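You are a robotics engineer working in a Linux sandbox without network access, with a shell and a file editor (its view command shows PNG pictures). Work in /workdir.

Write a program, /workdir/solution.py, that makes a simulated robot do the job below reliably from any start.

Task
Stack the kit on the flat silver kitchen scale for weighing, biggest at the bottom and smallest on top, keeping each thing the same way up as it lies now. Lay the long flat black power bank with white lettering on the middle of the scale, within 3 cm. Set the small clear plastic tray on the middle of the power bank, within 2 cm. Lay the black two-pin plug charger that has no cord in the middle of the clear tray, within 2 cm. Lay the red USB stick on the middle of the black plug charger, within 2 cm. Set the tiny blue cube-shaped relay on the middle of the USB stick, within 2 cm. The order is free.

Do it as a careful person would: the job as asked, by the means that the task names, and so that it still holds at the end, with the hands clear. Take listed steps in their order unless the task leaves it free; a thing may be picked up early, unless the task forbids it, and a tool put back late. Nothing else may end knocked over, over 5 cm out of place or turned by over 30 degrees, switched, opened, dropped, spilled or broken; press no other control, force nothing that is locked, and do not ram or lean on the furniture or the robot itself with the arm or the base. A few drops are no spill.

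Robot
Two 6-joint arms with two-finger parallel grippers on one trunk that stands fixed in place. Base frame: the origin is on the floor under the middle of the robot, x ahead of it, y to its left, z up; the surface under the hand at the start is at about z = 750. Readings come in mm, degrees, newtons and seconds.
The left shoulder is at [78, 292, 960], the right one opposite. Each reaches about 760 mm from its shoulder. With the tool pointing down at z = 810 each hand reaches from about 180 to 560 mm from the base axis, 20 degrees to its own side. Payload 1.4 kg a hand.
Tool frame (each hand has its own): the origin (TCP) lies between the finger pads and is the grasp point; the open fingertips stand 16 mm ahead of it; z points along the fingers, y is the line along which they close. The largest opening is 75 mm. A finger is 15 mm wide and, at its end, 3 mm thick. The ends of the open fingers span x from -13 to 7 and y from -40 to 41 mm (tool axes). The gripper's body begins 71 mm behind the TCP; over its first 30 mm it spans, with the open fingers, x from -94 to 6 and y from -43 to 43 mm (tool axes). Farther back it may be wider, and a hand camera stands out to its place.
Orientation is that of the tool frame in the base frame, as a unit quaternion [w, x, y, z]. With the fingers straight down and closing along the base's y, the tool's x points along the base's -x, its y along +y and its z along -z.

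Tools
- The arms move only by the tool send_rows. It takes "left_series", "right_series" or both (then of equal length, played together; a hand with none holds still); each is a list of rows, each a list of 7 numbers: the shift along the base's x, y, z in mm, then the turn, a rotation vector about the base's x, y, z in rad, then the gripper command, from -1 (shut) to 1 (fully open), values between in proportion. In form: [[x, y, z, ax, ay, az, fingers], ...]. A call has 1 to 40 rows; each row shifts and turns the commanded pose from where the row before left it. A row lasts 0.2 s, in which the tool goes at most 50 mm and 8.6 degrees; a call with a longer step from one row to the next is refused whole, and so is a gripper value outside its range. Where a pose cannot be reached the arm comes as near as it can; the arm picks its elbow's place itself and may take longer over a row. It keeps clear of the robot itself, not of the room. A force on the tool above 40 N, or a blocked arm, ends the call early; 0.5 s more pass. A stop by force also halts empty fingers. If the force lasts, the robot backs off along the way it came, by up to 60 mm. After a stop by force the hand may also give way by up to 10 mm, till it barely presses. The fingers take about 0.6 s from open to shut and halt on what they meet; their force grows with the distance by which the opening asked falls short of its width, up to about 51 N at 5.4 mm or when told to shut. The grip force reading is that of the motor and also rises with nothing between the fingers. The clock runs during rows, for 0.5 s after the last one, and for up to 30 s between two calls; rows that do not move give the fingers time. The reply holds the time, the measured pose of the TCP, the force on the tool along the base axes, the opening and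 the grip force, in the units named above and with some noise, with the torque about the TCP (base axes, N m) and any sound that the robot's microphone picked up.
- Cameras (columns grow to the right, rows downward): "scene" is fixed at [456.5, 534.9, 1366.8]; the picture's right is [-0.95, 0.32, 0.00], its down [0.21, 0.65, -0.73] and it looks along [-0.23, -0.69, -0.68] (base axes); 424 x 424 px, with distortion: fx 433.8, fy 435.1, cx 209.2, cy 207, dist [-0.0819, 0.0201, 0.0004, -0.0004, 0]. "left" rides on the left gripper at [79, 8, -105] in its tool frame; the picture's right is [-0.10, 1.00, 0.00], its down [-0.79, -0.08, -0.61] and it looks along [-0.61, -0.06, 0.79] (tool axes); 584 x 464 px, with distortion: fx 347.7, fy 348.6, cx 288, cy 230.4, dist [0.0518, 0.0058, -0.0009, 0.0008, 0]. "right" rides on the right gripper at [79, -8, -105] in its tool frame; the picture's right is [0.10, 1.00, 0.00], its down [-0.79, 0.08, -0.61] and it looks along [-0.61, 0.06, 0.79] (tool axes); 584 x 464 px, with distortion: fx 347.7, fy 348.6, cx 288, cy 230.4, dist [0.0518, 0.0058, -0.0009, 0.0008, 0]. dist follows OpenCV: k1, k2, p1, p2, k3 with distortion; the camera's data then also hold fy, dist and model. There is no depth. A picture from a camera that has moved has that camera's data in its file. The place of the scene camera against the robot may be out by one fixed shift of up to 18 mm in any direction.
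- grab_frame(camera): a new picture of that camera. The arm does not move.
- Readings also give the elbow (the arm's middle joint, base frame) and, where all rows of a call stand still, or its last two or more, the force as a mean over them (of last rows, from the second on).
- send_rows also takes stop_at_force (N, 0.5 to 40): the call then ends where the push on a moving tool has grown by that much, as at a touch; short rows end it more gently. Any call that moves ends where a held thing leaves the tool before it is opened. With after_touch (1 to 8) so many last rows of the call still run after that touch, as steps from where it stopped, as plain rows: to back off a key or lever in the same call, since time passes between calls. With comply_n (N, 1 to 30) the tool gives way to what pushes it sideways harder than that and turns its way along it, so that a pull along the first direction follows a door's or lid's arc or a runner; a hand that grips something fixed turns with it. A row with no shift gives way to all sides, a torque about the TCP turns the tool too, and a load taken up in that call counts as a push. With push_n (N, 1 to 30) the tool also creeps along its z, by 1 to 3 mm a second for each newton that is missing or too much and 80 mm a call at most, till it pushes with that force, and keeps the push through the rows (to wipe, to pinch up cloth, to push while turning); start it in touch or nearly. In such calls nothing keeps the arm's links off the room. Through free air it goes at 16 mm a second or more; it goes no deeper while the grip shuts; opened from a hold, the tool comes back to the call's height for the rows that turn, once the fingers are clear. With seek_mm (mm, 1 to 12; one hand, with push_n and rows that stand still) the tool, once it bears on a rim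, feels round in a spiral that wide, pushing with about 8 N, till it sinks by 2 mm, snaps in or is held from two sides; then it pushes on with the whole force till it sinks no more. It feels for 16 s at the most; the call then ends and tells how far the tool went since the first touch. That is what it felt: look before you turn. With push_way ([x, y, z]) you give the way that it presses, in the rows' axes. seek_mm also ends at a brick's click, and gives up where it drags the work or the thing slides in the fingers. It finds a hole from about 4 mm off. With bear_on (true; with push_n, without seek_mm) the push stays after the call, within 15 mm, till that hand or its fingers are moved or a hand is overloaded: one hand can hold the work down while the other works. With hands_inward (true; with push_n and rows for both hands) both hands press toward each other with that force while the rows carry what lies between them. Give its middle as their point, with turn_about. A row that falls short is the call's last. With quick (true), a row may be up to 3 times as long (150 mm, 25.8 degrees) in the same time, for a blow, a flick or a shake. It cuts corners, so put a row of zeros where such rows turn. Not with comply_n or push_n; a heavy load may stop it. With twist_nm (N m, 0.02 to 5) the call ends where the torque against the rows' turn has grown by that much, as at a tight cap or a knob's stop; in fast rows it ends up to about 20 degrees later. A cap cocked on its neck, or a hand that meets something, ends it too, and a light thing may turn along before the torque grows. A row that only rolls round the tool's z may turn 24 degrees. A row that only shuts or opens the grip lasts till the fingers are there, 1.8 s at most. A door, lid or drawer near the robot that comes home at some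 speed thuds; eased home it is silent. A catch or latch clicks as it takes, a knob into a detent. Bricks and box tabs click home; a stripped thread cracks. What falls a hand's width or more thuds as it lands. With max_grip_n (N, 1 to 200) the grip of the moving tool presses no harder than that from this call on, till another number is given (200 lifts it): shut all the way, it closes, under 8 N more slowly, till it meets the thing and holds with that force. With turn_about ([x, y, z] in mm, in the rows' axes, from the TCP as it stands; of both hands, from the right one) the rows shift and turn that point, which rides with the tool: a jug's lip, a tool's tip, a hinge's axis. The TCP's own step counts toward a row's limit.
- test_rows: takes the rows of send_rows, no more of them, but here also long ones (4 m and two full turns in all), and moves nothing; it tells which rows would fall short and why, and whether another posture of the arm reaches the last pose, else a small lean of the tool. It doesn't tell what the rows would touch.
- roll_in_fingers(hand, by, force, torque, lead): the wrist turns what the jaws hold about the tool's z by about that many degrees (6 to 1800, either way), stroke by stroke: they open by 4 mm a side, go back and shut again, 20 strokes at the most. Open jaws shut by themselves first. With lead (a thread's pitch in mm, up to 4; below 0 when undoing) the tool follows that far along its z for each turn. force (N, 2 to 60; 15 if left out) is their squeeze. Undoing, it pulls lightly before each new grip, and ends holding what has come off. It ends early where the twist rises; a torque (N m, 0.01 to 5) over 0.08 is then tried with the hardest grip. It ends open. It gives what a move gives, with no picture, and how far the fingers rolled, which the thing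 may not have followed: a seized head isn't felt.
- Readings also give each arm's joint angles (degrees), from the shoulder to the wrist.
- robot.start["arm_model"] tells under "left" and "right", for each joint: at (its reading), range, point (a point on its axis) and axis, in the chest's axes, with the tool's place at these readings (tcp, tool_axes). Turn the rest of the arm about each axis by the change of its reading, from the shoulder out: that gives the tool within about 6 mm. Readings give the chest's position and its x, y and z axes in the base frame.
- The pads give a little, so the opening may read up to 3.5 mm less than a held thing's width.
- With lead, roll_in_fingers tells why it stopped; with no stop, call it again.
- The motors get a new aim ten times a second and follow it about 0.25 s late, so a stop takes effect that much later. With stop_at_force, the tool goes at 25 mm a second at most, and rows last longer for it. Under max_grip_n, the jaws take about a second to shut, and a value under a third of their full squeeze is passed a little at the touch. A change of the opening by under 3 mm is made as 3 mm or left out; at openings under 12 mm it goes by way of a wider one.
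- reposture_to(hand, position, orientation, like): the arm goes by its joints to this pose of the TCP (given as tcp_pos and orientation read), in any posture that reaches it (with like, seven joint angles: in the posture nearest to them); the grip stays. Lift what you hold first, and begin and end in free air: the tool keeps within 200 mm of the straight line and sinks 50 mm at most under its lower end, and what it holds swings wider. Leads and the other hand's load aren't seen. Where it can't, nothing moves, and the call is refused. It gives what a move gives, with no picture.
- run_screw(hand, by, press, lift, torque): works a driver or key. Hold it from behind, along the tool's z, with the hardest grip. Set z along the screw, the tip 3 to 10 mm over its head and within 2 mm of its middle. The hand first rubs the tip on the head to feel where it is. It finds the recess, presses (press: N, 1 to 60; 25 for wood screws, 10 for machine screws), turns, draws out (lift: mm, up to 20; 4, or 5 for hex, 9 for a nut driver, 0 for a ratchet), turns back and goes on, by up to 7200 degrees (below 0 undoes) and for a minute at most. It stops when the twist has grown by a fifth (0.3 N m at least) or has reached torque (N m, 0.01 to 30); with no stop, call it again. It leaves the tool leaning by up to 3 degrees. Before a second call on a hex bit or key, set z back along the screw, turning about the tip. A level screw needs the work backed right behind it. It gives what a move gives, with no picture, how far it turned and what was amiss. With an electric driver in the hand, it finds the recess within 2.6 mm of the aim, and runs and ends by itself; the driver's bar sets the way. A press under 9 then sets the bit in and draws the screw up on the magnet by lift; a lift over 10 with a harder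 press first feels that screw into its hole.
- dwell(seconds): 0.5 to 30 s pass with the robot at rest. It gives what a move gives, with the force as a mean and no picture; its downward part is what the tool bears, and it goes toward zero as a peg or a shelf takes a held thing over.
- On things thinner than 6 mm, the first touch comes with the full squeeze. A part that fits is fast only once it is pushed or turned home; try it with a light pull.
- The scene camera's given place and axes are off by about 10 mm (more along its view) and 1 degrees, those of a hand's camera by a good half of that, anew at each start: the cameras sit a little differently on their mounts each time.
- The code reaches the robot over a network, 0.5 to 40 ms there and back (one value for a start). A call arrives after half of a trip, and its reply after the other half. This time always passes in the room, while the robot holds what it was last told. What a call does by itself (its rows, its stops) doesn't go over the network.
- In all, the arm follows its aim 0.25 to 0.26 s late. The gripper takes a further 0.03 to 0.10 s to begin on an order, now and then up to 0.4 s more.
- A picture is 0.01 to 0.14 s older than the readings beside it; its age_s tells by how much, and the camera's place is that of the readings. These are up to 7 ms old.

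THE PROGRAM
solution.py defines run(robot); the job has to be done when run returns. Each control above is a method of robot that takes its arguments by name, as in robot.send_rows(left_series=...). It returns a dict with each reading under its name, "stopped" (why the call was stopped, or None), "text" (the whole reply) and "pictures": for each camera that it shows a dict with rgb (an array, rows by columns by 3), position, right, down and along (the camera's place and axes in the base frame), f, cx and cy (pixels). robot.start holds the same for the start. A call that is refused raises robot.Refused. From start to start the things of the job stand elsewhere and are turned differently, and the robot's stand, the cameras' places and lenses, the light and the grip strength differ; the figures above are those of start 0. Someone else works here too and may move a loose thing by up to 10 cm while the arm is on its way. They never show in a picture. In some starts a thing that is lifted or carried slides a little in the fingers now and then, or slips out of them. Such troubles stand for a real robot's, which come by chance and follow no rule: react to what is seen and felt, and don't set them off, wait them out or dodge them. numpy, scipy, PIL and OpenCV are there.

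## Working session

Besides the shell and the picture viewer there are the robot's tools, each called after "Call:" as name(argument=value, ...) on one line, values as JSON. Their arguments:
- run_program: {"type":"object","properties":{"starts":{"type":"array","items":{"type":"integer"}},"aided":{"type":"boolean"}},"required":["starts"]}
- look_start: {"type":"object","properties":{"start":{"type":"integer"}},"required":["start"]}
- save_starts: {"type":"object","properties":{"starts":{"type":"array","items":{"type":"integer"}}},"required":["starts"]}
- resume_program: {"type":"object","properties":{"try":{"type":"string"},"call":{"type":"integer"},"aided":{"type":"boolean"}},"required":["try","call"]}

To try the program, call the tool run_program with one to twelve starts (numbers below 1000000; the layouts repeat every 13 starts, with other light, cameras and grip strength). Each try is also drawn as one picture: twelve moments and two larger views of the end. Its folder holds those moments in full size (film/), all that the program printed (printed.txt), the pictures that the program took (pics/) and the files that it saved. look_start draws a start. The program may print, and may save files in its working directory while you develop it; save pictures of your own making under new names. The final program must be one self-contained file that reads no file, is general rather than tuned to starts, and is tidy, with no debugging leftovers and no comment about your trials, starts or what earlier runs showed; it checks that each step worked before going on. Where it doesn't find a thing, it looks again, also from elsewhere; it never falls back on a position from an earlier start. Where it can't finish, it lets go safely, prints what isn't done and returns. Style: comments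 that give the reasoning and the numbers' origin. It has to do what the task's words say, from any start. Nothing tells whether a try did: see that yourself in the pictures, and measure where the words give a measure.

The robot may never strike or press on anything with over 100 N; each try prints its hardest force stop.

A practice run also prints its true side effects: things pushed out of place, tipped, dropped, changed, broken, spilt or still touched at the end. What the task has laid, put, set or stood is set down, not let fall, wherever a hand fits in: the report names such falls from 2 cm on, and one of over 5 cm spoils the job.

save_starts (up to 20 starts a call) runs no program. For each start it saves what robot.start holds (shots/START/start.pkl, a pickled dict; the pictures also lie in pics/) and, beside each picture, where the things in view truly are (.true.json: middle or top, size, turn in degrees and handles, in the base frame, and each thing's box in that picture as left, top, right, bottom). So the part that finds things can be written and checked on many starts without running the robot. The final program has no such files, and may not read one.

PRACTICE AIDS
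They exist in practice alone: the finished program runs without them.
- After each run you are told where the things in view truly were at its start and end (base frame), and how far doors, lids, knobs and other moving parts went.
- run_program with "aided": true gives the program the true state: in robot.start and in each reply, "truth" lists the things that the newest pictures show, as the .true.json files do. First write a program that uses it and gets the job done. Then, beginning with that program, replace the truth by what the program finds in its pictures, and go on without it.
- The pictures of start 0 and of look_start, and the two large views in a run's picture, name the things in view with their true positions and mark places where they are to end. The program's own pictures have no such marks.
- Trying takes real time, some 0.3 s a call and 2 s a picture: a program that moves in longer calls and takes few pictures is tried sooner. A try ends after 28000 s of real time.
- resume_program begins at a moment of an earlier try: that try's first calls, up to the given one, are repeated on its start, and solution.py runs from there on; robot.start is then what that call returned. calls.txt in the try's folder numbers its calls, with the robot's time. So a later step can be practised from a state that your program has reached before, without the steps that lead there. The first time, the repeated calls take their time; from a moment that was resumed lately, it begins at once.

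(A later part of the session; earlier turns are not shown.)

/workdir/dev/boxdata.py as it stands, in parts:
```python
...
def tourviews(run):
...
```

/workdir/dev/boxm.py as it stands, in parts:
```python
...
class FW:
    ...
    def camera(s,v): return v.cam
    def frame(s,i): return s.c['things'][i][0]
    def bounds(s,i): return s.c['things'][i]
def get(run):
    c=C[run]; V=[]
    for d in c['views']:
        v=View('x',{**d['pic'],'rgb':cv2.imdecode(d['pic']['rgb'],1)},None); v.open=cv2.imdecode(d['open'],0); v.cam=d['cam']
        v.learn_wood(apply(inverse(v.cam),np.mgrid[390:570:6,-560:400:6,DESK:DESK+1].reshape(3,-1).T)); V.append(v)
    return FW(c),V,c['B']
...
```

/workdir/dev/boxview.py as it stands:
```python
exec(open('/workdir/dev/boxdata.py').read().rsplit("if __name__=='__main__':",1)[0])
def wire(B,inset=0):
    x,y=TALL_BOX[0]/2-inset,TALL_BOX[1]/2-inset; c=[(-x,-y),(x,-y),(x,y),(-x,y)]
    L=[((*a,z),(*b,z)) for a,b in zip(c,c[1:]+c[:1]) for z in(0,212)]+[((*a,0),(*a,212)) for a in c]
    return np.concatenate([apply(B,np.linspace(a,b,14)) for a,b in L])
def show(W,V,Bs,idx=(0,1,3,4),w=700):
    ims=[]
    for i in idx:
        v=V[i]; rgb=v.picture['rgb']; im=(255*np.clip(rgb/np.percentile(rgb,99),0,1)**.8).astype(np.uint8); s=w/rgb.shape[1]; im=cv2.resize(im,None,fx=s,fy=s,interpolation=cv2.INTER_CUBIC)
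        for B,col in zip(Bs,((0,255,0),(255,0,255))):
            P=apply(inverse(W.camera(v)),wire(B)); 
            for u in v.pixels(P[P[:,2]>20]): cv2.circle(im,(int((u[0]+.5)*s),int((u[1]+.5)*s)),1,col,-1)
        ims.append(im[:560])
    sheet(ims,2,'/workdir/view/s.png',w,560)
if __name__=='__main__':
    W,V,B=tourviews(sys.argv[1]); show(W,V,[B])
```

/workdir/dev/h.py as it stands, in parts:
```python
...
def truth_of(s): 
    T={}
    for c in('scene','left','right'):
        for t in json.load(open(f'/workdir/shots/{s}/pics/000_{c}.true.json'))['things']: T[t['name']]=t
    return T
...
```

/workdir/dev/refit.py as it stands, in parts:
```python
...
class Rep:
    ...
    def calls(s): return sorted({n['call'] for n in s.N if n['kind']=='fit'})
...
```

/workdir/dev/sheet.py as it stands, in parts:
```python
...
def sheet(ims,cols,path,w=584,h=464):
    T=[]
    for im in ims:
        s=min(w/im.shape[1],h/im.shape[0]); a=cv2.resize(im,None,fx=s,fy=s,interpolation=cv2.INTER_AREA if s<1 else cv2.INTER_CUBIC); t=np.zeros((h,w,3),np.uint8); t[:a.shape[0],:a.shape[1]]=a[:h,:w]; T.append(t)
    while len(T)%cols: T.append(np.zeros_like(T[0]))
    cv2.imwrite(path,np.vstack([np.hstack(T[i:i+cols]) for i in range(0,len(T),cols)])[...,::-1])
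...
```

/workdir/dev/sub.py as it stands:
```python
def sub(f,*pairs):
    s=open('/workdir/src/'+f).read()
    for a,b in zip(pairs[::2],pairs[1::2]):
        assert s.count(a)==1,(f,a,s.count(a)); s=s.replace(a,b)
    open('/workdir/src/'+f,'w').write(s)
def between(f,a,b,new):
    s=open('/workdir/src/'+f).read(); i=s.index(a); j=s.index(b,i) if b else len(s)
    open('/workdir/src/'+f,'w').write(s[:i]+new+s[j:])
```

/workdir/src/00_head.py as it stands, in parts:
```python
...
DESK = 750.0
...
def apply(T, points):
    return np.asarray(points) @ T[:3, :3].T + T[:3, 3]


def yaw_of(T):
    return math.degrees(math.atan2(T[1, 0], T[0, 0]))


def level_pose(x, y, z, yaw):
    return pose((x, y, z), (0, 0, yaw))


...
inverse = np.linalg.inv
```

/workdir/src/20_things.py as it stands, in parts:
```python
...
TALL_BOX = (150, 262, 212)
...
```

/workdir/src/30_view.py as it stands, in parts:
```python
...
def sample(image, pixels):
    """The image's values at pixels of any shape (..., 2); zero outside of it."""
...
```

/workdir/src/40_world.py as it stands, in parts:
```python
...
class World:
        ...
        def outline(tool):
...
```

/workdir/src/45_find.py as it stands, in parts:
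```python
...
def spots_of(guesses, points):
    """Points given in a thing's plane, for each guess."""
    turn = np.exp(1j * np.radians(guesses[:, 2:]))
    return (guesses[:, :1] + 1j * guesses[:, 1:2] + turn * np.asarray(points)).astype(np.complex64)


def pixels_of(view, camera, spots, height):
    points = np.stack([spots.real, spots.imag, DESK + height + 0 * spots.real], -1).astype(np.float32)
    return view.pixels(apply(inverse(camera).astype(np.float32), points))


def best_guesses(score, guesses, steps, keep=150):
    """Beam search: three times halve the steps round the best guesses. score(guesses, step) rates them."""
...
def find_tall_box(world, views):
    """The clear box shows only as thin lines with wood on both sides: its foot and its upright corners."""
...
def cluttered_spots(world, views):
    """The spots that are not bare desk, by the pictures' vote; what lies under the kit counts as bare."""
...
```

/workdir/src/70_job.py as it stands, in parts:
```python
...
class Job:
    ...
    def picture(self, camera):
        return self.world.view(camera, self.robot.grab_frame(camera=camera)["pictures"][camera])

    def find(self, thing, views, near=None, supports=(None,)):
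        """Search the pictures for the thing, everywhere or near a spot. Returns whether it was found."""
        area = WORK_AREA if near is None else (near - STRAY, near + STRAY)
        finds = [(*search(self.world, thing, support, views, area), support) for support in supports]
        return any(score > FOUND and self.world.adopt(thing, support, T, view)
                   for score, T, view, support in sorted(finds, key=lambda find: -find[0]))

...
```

```bash
cd /workdir; export OMP_NUM_THREADS=1; cat > dev/boxt.py <<'E'
exec(open('/workdir/dev/boxm.py').read().split("if __name__")[0])
def ftb(world, views, side=5, far=12, scale=.1, blur=2, along=4, wk=3, power=.5):
    grid = np.mgrid[250:700, 150:800]
    spots = grid[0] + 1j * grid[1]
    lines = np.zeros((2, *spots.shape), np.float32)
    for view in views:
        pixels = pixels_of(view, world.camera(view), spots, 1.0)
        light, wood = sample(view.tones[..., 0], pixels), np.minimum(wk * sample(view.wood * view.open, pixels), 1)
        for axis in (0, 1):
            smooth = cv2.GaussianBlur(light, (0, 0), sigmaX=(along, .5)[axis], sigmaY=(.5, along)[axis])
            dark = np.minimum(np.roll(smooth, side, axis), np.roll(smooth, -side, axis)) - smooth
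            lines[axis] += np.tanh(np.maximum(dark, 0) / scale) * np.roll(wood, far, axis) * np.roll(wood, -far, axis)
    lines = [cv2.GaussianBlur(m, (0, 0), blur) for m in lines]
    x, y = TALL_BOX[0] / 2 - 2, TALL_BOX[1] / 2 - 5
    def score(guesses, _):
        def mean(axis, a, b):
            at = spots_of(guesses, np.linspace(a, b, 20)) - spots[0, 0]
            return sample(lines[axis], np.stack([at.imag, at.real], -1)).mean(1)
        near = mean(1, 8 - x - y * 1j, x - 8 - y * 1j)
        return near * (mean(0, -x - (y - 8) * 1j, -x - 20j) + 0.3 * near)
    guesses = np.mgrid[330:600:3, 280:720:3, -6:7:2].reshape(3, -1).T.astype(float)
    for thing in world.known:
        guesses = guesses[(np.abs(guesses[:, :2] - world.frame(thing)[:2, 3]) > (x, y)).any(1)]
    s0=np.concatenate([score(guesses[i:i+20000],0) for i in range(0,len(guesses),20000)]); g0=guesses
    guesses, scores = best_guesses(score, guesses, np.array([3, 3, 2.0]))
    far=np.abs(g0[:,:2]-guesses[0,:2]).max(1)>18
    global IM; IM=np.dstack([lines[0],lines[1],lines[1]*0])
    return level_pose(*guesses[0, :2], DESK, guesses[0, 2]), scores[0], s0[far].max()
if __name__=='__main__':
  for kw in eval(sys.argv[1]):
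    print(kw); ims=[]
    for run in [r for r in C if not r.startswith('010') and r not in('007_start21','007_start25')]:
        W,V,B=get(run); t=time.time(); T,s,s2=ftb(W,V,**kw); print(' ',run,(T-B)[:2,3].round(),round(yaw_of(T)-yaw_of(B),1),'%.2f %.2f %.0fs'%(s,s2,time.time()-t)); ims.append(cv2.resize((IM*160).clip(0,255).astype(np.uint8),None,fx=.6,fy=.6))
  sheet(ims,3,'/workdir/view/s.png',390,270)
E
python dev/boxt.py "[{}]"
```

```text
{}
  007_start26 [-3.  0.] 1.5 1.02 0.54 0s
  014_start1 [-2. -1.] 0.5 0.62 0.22 0s
  014_start2 [-7. 10.] 0.2 0.17 0.11 0s
  014_start21 [-7.  4.] 2.2 0.80 0.29 0s
  014_start25 [2. 1.] 0.0 0.82 0.64 0s
  014_start4 [2. 1.] 0.5 1.53 0.45 0s
  014_start6 [2. 7.] 0.5 1.35 0.50 0s
```

View /workdir/view/s.png

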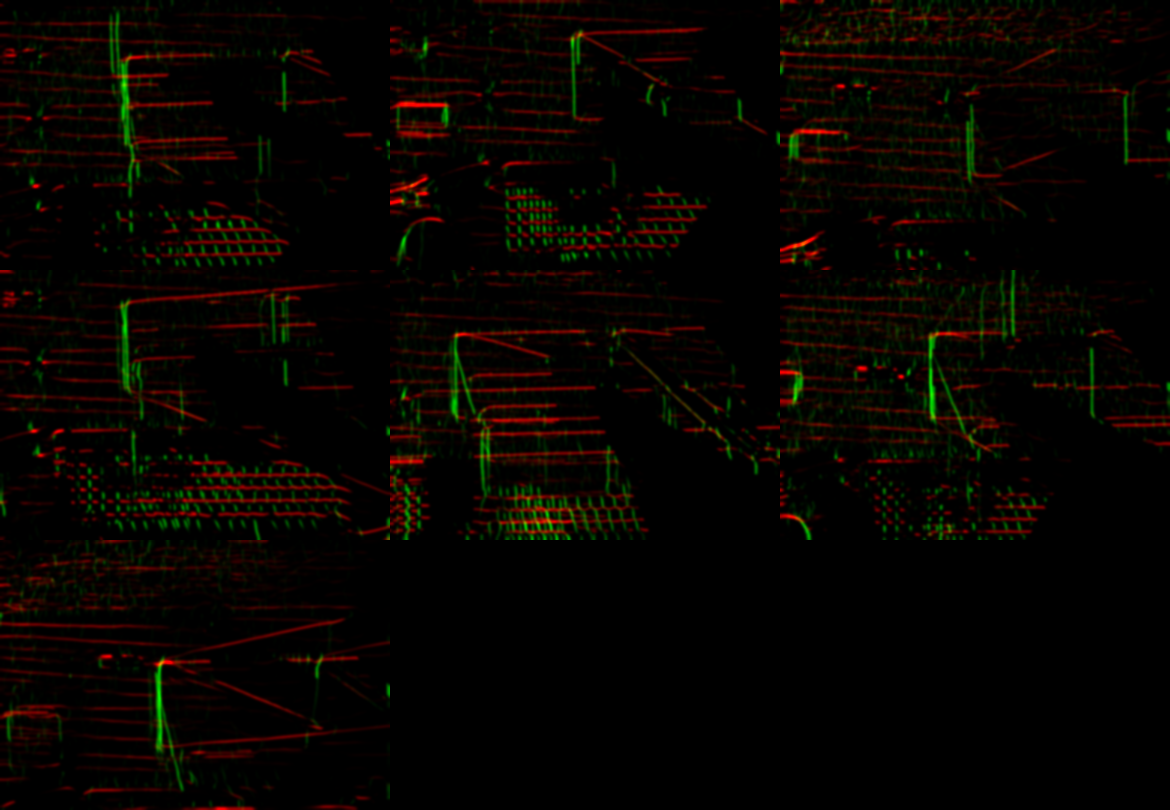

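```bash
cd /workdir; export OMP_NUM_THREADS=1; sed -i 's/power=.5):/z=1.,inset=5,wt=0):/; s/spots, 1.0)/spots, z)/; s/TALL_BOX\[1\] \/ 2 - 5$/TALL_BOX[1] \/ 2 - inset/; s/lines\[axis\] += np.tanh/lines[axis] += (400\/np.hypot(np.abs(spots-complex(*world.camera(view)[:2,3])),world.camera(view)[2,3]-DESK))**wt*np.tanh/' dev/boxt.py; sed -i "s/print(' ',run,(T-B)\[:2,3\].round(),round(yaw_of(T)-yaw_of(B),1),'%.2f %.2f %.0fs'%(s,s2,time.time()-t))/print((T-B)[:2,3].round().astype(int),round(yaw_of(T)-yaw_of(B)),'%.2f\/%.2f'%(s,s2),end=' | ')/; s/print(kw); ims/print('\\\\n',kw); ims/" dev/boxt.py; python dev/boxt.py "[{},dict(z=3,inset=3),dict(z=3,inset=3,wt=1),dict(z=3,inset=3,wt=2),dict(z=3,inset=3,wt=1,blur=3),dict(z=3,inset=3,wt=1,wk=1.5),dict(z=3,inset=3,wt=1,scale=.2),dict(z=3,inset=3,wt=1,far=8,side=4)]"; python dev/plansim.py "[0]" "[2,4,6]"
```

```text
 {}
[-3  0] 2 1.02/0.54 | [-2 -1] 1 0.62/0.22 | [-7 10] 0 0.17/0.11 | [-7  4] 2 0.80/0.29 | [2 1] 0 0.82/0.64 | [2 1] 1 1.53/0.45 | [2 7] 1 1.35/0.50 | 
 {'z': 3, 'inset': 3}
[-4  2] 2 1.37/0.73 | [-2  0] 1 0.65/0.23 | [-6  8] 0 0.20/0.14 | [-7  4] 2 0.92/0.34 | [2 2] 0 0.88/0.48 | [1 2] 1 1.67/0.50 | [1 7] 0 1.61/0.60 | 
 {'z': 3, 'inset': 3, 'wt': 1}
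[-4  2] 2 1.16/0.43 | [-2  0] 1 0.26/0.09 | [1 2] 2 0.08/0.06 | [-6  4] 2 0.77/0.33 | [1 2] 0 0.77/0.36 | [1 2] 0 0.95/0.25 | [1 6] 1 0.83/0.26 | 
 {'z': 3, 'inset': 3, 'wt': 2}
[-4  2] 2 1.01/0.36 | [-2  0] 1 0.12/0.06 | [  88 -296] -9 0.06/0.04 | [-6  4] 2 0.66/0.32 | [1 2] 0 0.69/0.27 | [1 2] 0 0.64/0.15 | [1 6] 1 0.51/0.14 | 
 {'z': 3, 'inset': 3, 'wt': 1, 'blur': 3}
[-4  2] 2 0.77/0.31 | [-2  0] 1 0.15/0.06 | [  88 -294] -9 0.08/0.05 | [-5  4] 1 0.54/0.26 | [2 2] 0 0.50/0.25 | [1 2] 0 0.58/0.17 | [1 6] 1 0.52/0.18 | 
 {'z': 3, 'inset': 3, 'wt': 1, 'wk': 1.5}
[-4  2] 2 1.14/0.43 | [-2  0] 1 0.25/0.09 | [1 2] 2 0.07/0.05 | [-6  4] 2 0.77/0.32 | [1 2] 0 0.76/0.25 | [1 2] 0 0.87/0.22 | [1 6] 1 0.72/0.23 | 
 {'z': 3, 'inset': 3, 'wt': 1, 'scale': 0.2}
[-4  3] 2 0.65/0.27 | [-2  0] 1 0.12/0.06 | [1 2] 2 0.05/0.03 | [-7  4] 2 0.51/0.19 | [1 2] 0 0.46/0.28 | [1 2] 0 0.61/0.14 | [1 6] 1 0.52/0.13 | 
 {'z': 3, 'inset': 3, 'wt': 1, 'far': 8, 'side': 4}
[-4  2] 1 0.99/0.33 | [-2  0] 1 0.20/0.06 | [2 2] 1 0.06/0.03 | [-7  4] 2 0.53/0.20 | [1 2] 0 0.61/0.29 | [1 2] 0 0.71/0.16 | [1 6] 1 0.53/0.18 | 0 2 ok 9s po:l t30 l0 e79 | cl:l t0 l0 e80 | cl:r t12 l0 e58 | pl:r t18 l0 e55 | US:l t0 l0 e113 | US:r t0 l0 e66 | re:l t-6 l30 e140 | re:r t6 l0 e73
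0 4 ok 8s po:r t0 l0 e85 | cl:l t0 l0 e87 | cl:r t0 l0 e66 | pl:r t6 l0 e57 | US:l t-24 l0 e105 | US:r t6 l0 e73 | re:l t24 l24 e113 | re:r t0 l0 e66
0 6 ok 9s po:l t18 l0 e65 | po:r t12 l0 e61 | cl:l t0 l0 e54 | cl:r t12 l0 e64 | pl:r t18 l0 e54 | US:l t-12 l18 e121 | US:r t6 l0 e69 | re:l t30 l0 e58 | re:r t6 l0 e68
```

```bash
cd /workdir; export OMP_NUM_THREADS=1; cp -r src /tmp/src_014; python - <<'E'
exec(open('/workdir/dev/sub.py').read())
between('45_find.py','def find_tall_box(','def cluttered_spots(','''def find_tall_box(world, views, near=None):
    """The pose of the clear box, anywhere on the left or close to a pose, and the score of that find.
    Its floor's edge shows as a thin dark line with wood on both sides, 3 mm up and 3 mm in from its outline."""
    grid = np.mgrid[250:700, 150:700]
    spots = grid[0] + 1j * grid[1]
    lines = np.zeros((2, *spots.shape), np.float32)     # those that cross x, and those that cross y
    for view in views:
        pixels = pixels_of(view, world.camera(view), spots, 3.0)
        light, wood = sample(view.tones[..., 0], pixels), np.minimum(2 * sample(view.wood * view.open, pixels), 1)
        for axis in (0, 1):
            smooth = cv2.GaussianBlur(light, (0, 0), sigmaX=(4, 0.5)[axis], sigmaY=(0.5, 4)[axis])
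            dark = np.maximum(np.minimum(np.roll(smooth, 5, axis), np.roll(smooth, -5, axis)) - smooth, 0)
            lines[axis] += cv2.GaussianBlur(np.tanh(dark / 0.1) * np.roll(wood, 12, axis) * np.roll(wood, -12, axis), (0, 0), 2)
    x, y = TALL_BOX[0] / 2 - 3, TALL_BOX[1] / 2 - 3
    centre, reach = ((450, 485, 0), (120, 150, 6)) if near is None else ((*near[:2, 3], yaw_of(near)), (6, 12, 2))

    def score(guesses, _):
        ends = ((-x - (y - 8) * 1j, -x - 20j), (8 - x - y * 1j, x - 8 - y * 1j))
        at = [spots_of(guesses, np.linspace(*end, 20)) - spots[0, 0] for end in ends]
        front, side = (sample(line, np.stack([a.imag, a.real], -1)).mean(1) for line, a in zip(lines, at))
        return side * (front + 0.5 * side) * (1 - 0.1 * np.square((guesses - centre) / reach).sum(1))

    guesses = centre + np.mgrid[-reach[0]:reach[0] + 1:3, -reach[1]:reach[1] + 1:3, -reach[2]:reach[2] + 1:2].reshape(3, -1).T
    guesses, scores = best_guesses(score, guesses.astype(float), np.array([3, 3, 2.0]))
    return level_pose(*guesses[0, :2], DESK, guesses[0, 2]), scores[0]


''')
E
cat > dev/boxt.py <<'E'
exec(open('/workdir/dev/boxm.py').read().split("if __name__")[0])
for run in C:
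    W,V,B=get(run); t=time.time(); T,s=find_tall_box(W,V); print(run,(T-B)[:2,3].round().astype(int),round(yaw_of(T)-yaw_of(B)),'%.2f'%s,end=' | ')
E
python dev/boxt.py; for r in 014_start2 014_start4 014_start6; do python dev/rep.py $r | grep -i -A3 "plan.*\(relay\|usb\)" | cut -c1-200 | head -12; done
```

```text
007_start21 [-7  4] 1 1.07 | 007_start25 [2 2] -1 1.05 | 007_start26 [-5  2] 1 1.60 | 010_start2 [-6  7] 0 0.42 | 010_start21 [-7  4] 1 1.05 | 010_start25 [1 2] -1 0.88 | 010_start26 [-4  2] 1 2.04 | 010_start4 [0 2] 0 1.84 | 010_start6 [1 7] 0 1.79 | 014_start1 [-3  0] 1 0.70 | 014_start2 [-6  8] 0 0.23 | 014_start21 [-7  4] 1 1.06 | 014_start25 [1 2] 0 0.99 | 014_start4 [0 2] 0 1.90 | 014_start6 [1 7] 0 1.79 | 222 PLAN re l t-6 l30 ->(390,0) w29.0 [226 re7/9] w29.0 s6:0.5 [235 re6/7] s1:1.0 [238 re2/8] MOVED-re [238 re6/9] s4:0.6 w17.8 [245 re8/4] || MOVED-re [247 po6/4 cl5/4 re8/4] s0:0.6 [249 po6/3 re8/4]
440 PLAN re r t0 l0 ->US(439,-154) [443 re9/9] w29.0 s1:1.0 [447 re9/9] s0:1.3 [449 re9/9] s2:0.6 w15.0 [454 re9/3] || [456 po6/8 re9/3] s1:0.6 [459 cl6/8 re9/3] s1:0.6 [462 cl6/8 re9/3] s4:0.9 w26.2 
217 PLAN US l t-12 l18 ->(410,0) w32.0 [220 US1/8] adopt-US TROUBLE(220 the USB stick lies otherwise than was planned for) TROUBLE(220 no move brings the USB stick nearer to its place) TROUBLE(220 no 
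```

```bash
cd /workdir; export OMP_NUM_THREADS=1; cat > dev/boxn.py <<'E'
exec(open('/workdir/dev/boxview.py').read().rsplit("if __name__=='__main__':",1)[0])
ims=[]
for run in ['014_start2','014_start4','014_start6','010_start2','010_start4']:
    W0,V,B0=tourviews(run); T0,_=find_tall_box(W0,V[:5]); R=Rep(run); W=R.W
    t=[t for _,_,o in R.L for t in o.get('truth') or [] if t['name']=='wide clear box'][0]
    plans=[n for n in R.N if n['kind']=='plan' and n['hand']=='left' and n['thing'] in('relay','USB stick')]; done=set()
    for p in plans:
        cs=[c for c in R.calls() if c>p['call']][:1]
        for c in cs:
            if c in done: continue
            done.add(c); n,v=R.at(c,'after'); th=[x for x in W.things if x.name==p['thing']][0]
            if th.anchor is None: continue
            tr=n['truth'][th.name]; off=W.bounds(th)[0][:2,3]-tr['centre'][:2]; B=level_pose(*(np.array(t['centre'][:2])+off),DESK,t['yaw']+90)
            if B[1,3]-tr['centre'][1]>260: continue
            T,s=find_tall_box(W,[v],T0); print(run,c,th.name,off.round(),'rough',(T0-B)[:2,3].round(),'close',(T-B)[:2,3].round(),round(yaw_of(T)-yaw_of(B),1),'%.2f'%s)
            rgb=v.picture['rgb']; im=(255*np.clip(rgb/np.percentile(rgb,99),0,1)**.8).astype(np.uint8)
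            for b,col in((B,(0,255,0)),(T,(255,0,255))):
                P=apply(inverse(W.camera(v)),wire(b))
                for u in v.pixels(P[P[:,2]>20]): cv2.circle(im,(int(u[0]),int(u[1])),1,col,-1)
            ims.append(im)
sheet(ims[:6],3,'/workdir/view/s.png',500,400)
E
python dev/boxn.py
```

```text
014_start2 226 relay [-2.  6.] rough [-9.  6.] close [-7. -1.] -0.2 0.05
014_start4 173 USB stick [-4. -6.] rough [4. 3.] close [-1.  7.] -0.2 0.18
014_start4 238 relay [-5. -6.] rough [5. 4.] close [7. 2.] 0.2 0.13
014_start6 204 USB stick [-3.  6.] rough [0. 4.] close [-2.  6.] 0.8 0.03
014_start6 220 USB stick [-18.   4.] rough [15.  6.] close [13.  8.] 0.5 0.02
010_start4 629 USB stick [-6. -4.] rough [3. 3.] close [-2.  7.] 0.0 0.29
010_start4 683 relay [-7. -4.] rough [3. 3.] close [12. -3.] 4.0 0.00
```

View /workdir/view/s.png

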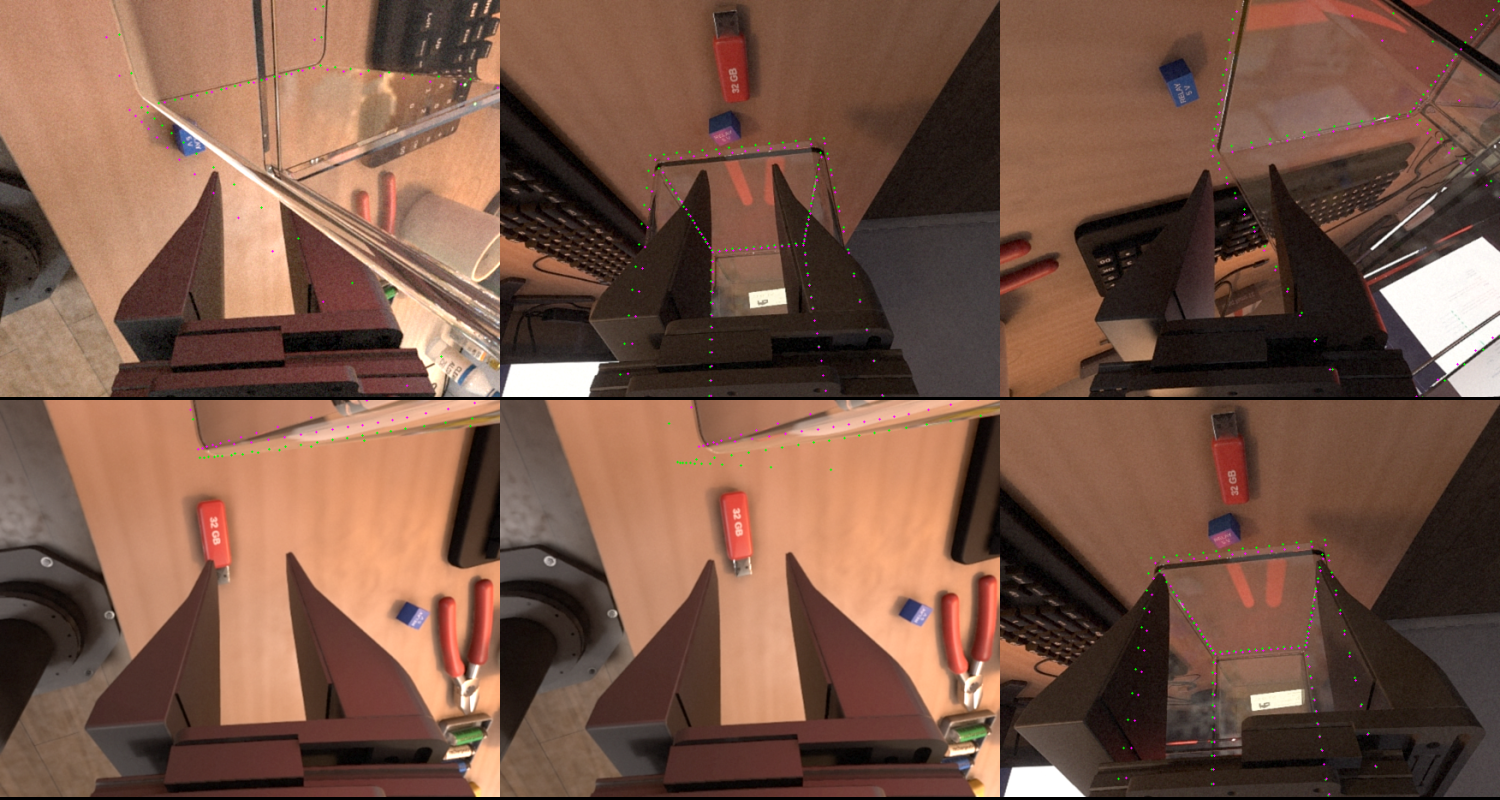

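```bash
cd /workdir; export OMP_NUM_THREADS=1; python - <<'E'
exec(open('/workdir/dev/boxm.py').read().split("if __name__")[0])
import json
for s in (2,4,6):
    T=truth_of(s)
    print({k:(v.get('centre'),v.get('size'),v.get('foot_top_z')) for k,v in T.items() if 'box' in k or 'lid' in k})
ims=[]
for run,i in [('014_start21',4),('007_start26',4),('014_start6',4),('014_start4',0),('014_start6',0),('014_start21',3)]:
    W,V,B=get(run); v=V[i]; rgb=v.picture['rgb']; im=(255*np.clip(rgb/np.percentile(rgb,99),0,1)**.8).astype(np.uint8)
    P=v.pixels(apply(inverse(v.cam)@B,[(-75,-131,0),(-75,-131,200),(75,-131,0)])); c=P.mean(0).astype(int); r=110; x0,y0=np.clip(c-r,0,np.array(im.shape[1::-1])-2*r); s=500/(2*r)
    im=cv2.resize(im[y0:y0+2*r,x0:x0+2*r],None,fx=s,fy=s,interpolation=cv2.INTER_CUBIC)
    for yy,col in((-131,(0,255,0)),(-123,(255,0,255))):
        pts=[(x,yy,z) for x in(-65,65) for z in range(0,213,20)]+[(x,yy,z) for x in range(-65,66,13) for z in(0,200)]
        for u in v.pixels(apply(inverse(v.cam)@B,pts)): cv2.circle(im,(int((u[0]+.5-x0)*s),int((u[1]+.5-y0)*s)),1,col,-1)
    ims.append(im)
sheet(ims,3,'/workdir/view/s.png',500,500)
E
```

```text
{'wide clear box lid': ([475.0, 581.0, 928.0], [262.0, 150.0, 69.0], [893.0, 962.0]), 'wide clear box': ([475.0, 581.0, 850.0], [262.0, 150.0, 200.0], [750.0, 950.0])}
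{'wide clear box lid': ([425.0, 531.0, 928.0], [262.0, 150.0, 69.0], [893.0, 962.0]), 'wide clear box': ([425.0, 531.0, 850.0], [262.0, 150.0, 200.0], [750.0, 950.0])}
{'wide clear box lid': ([525.0, 531.0, 928.0], [262.0, 150.0, 69.0], [893.0, 962.0]), 'wide clear box': ([525.0, 531.0, 850.0], [262.0, 150.0, 200.0], [750.0, 950.0])}
```

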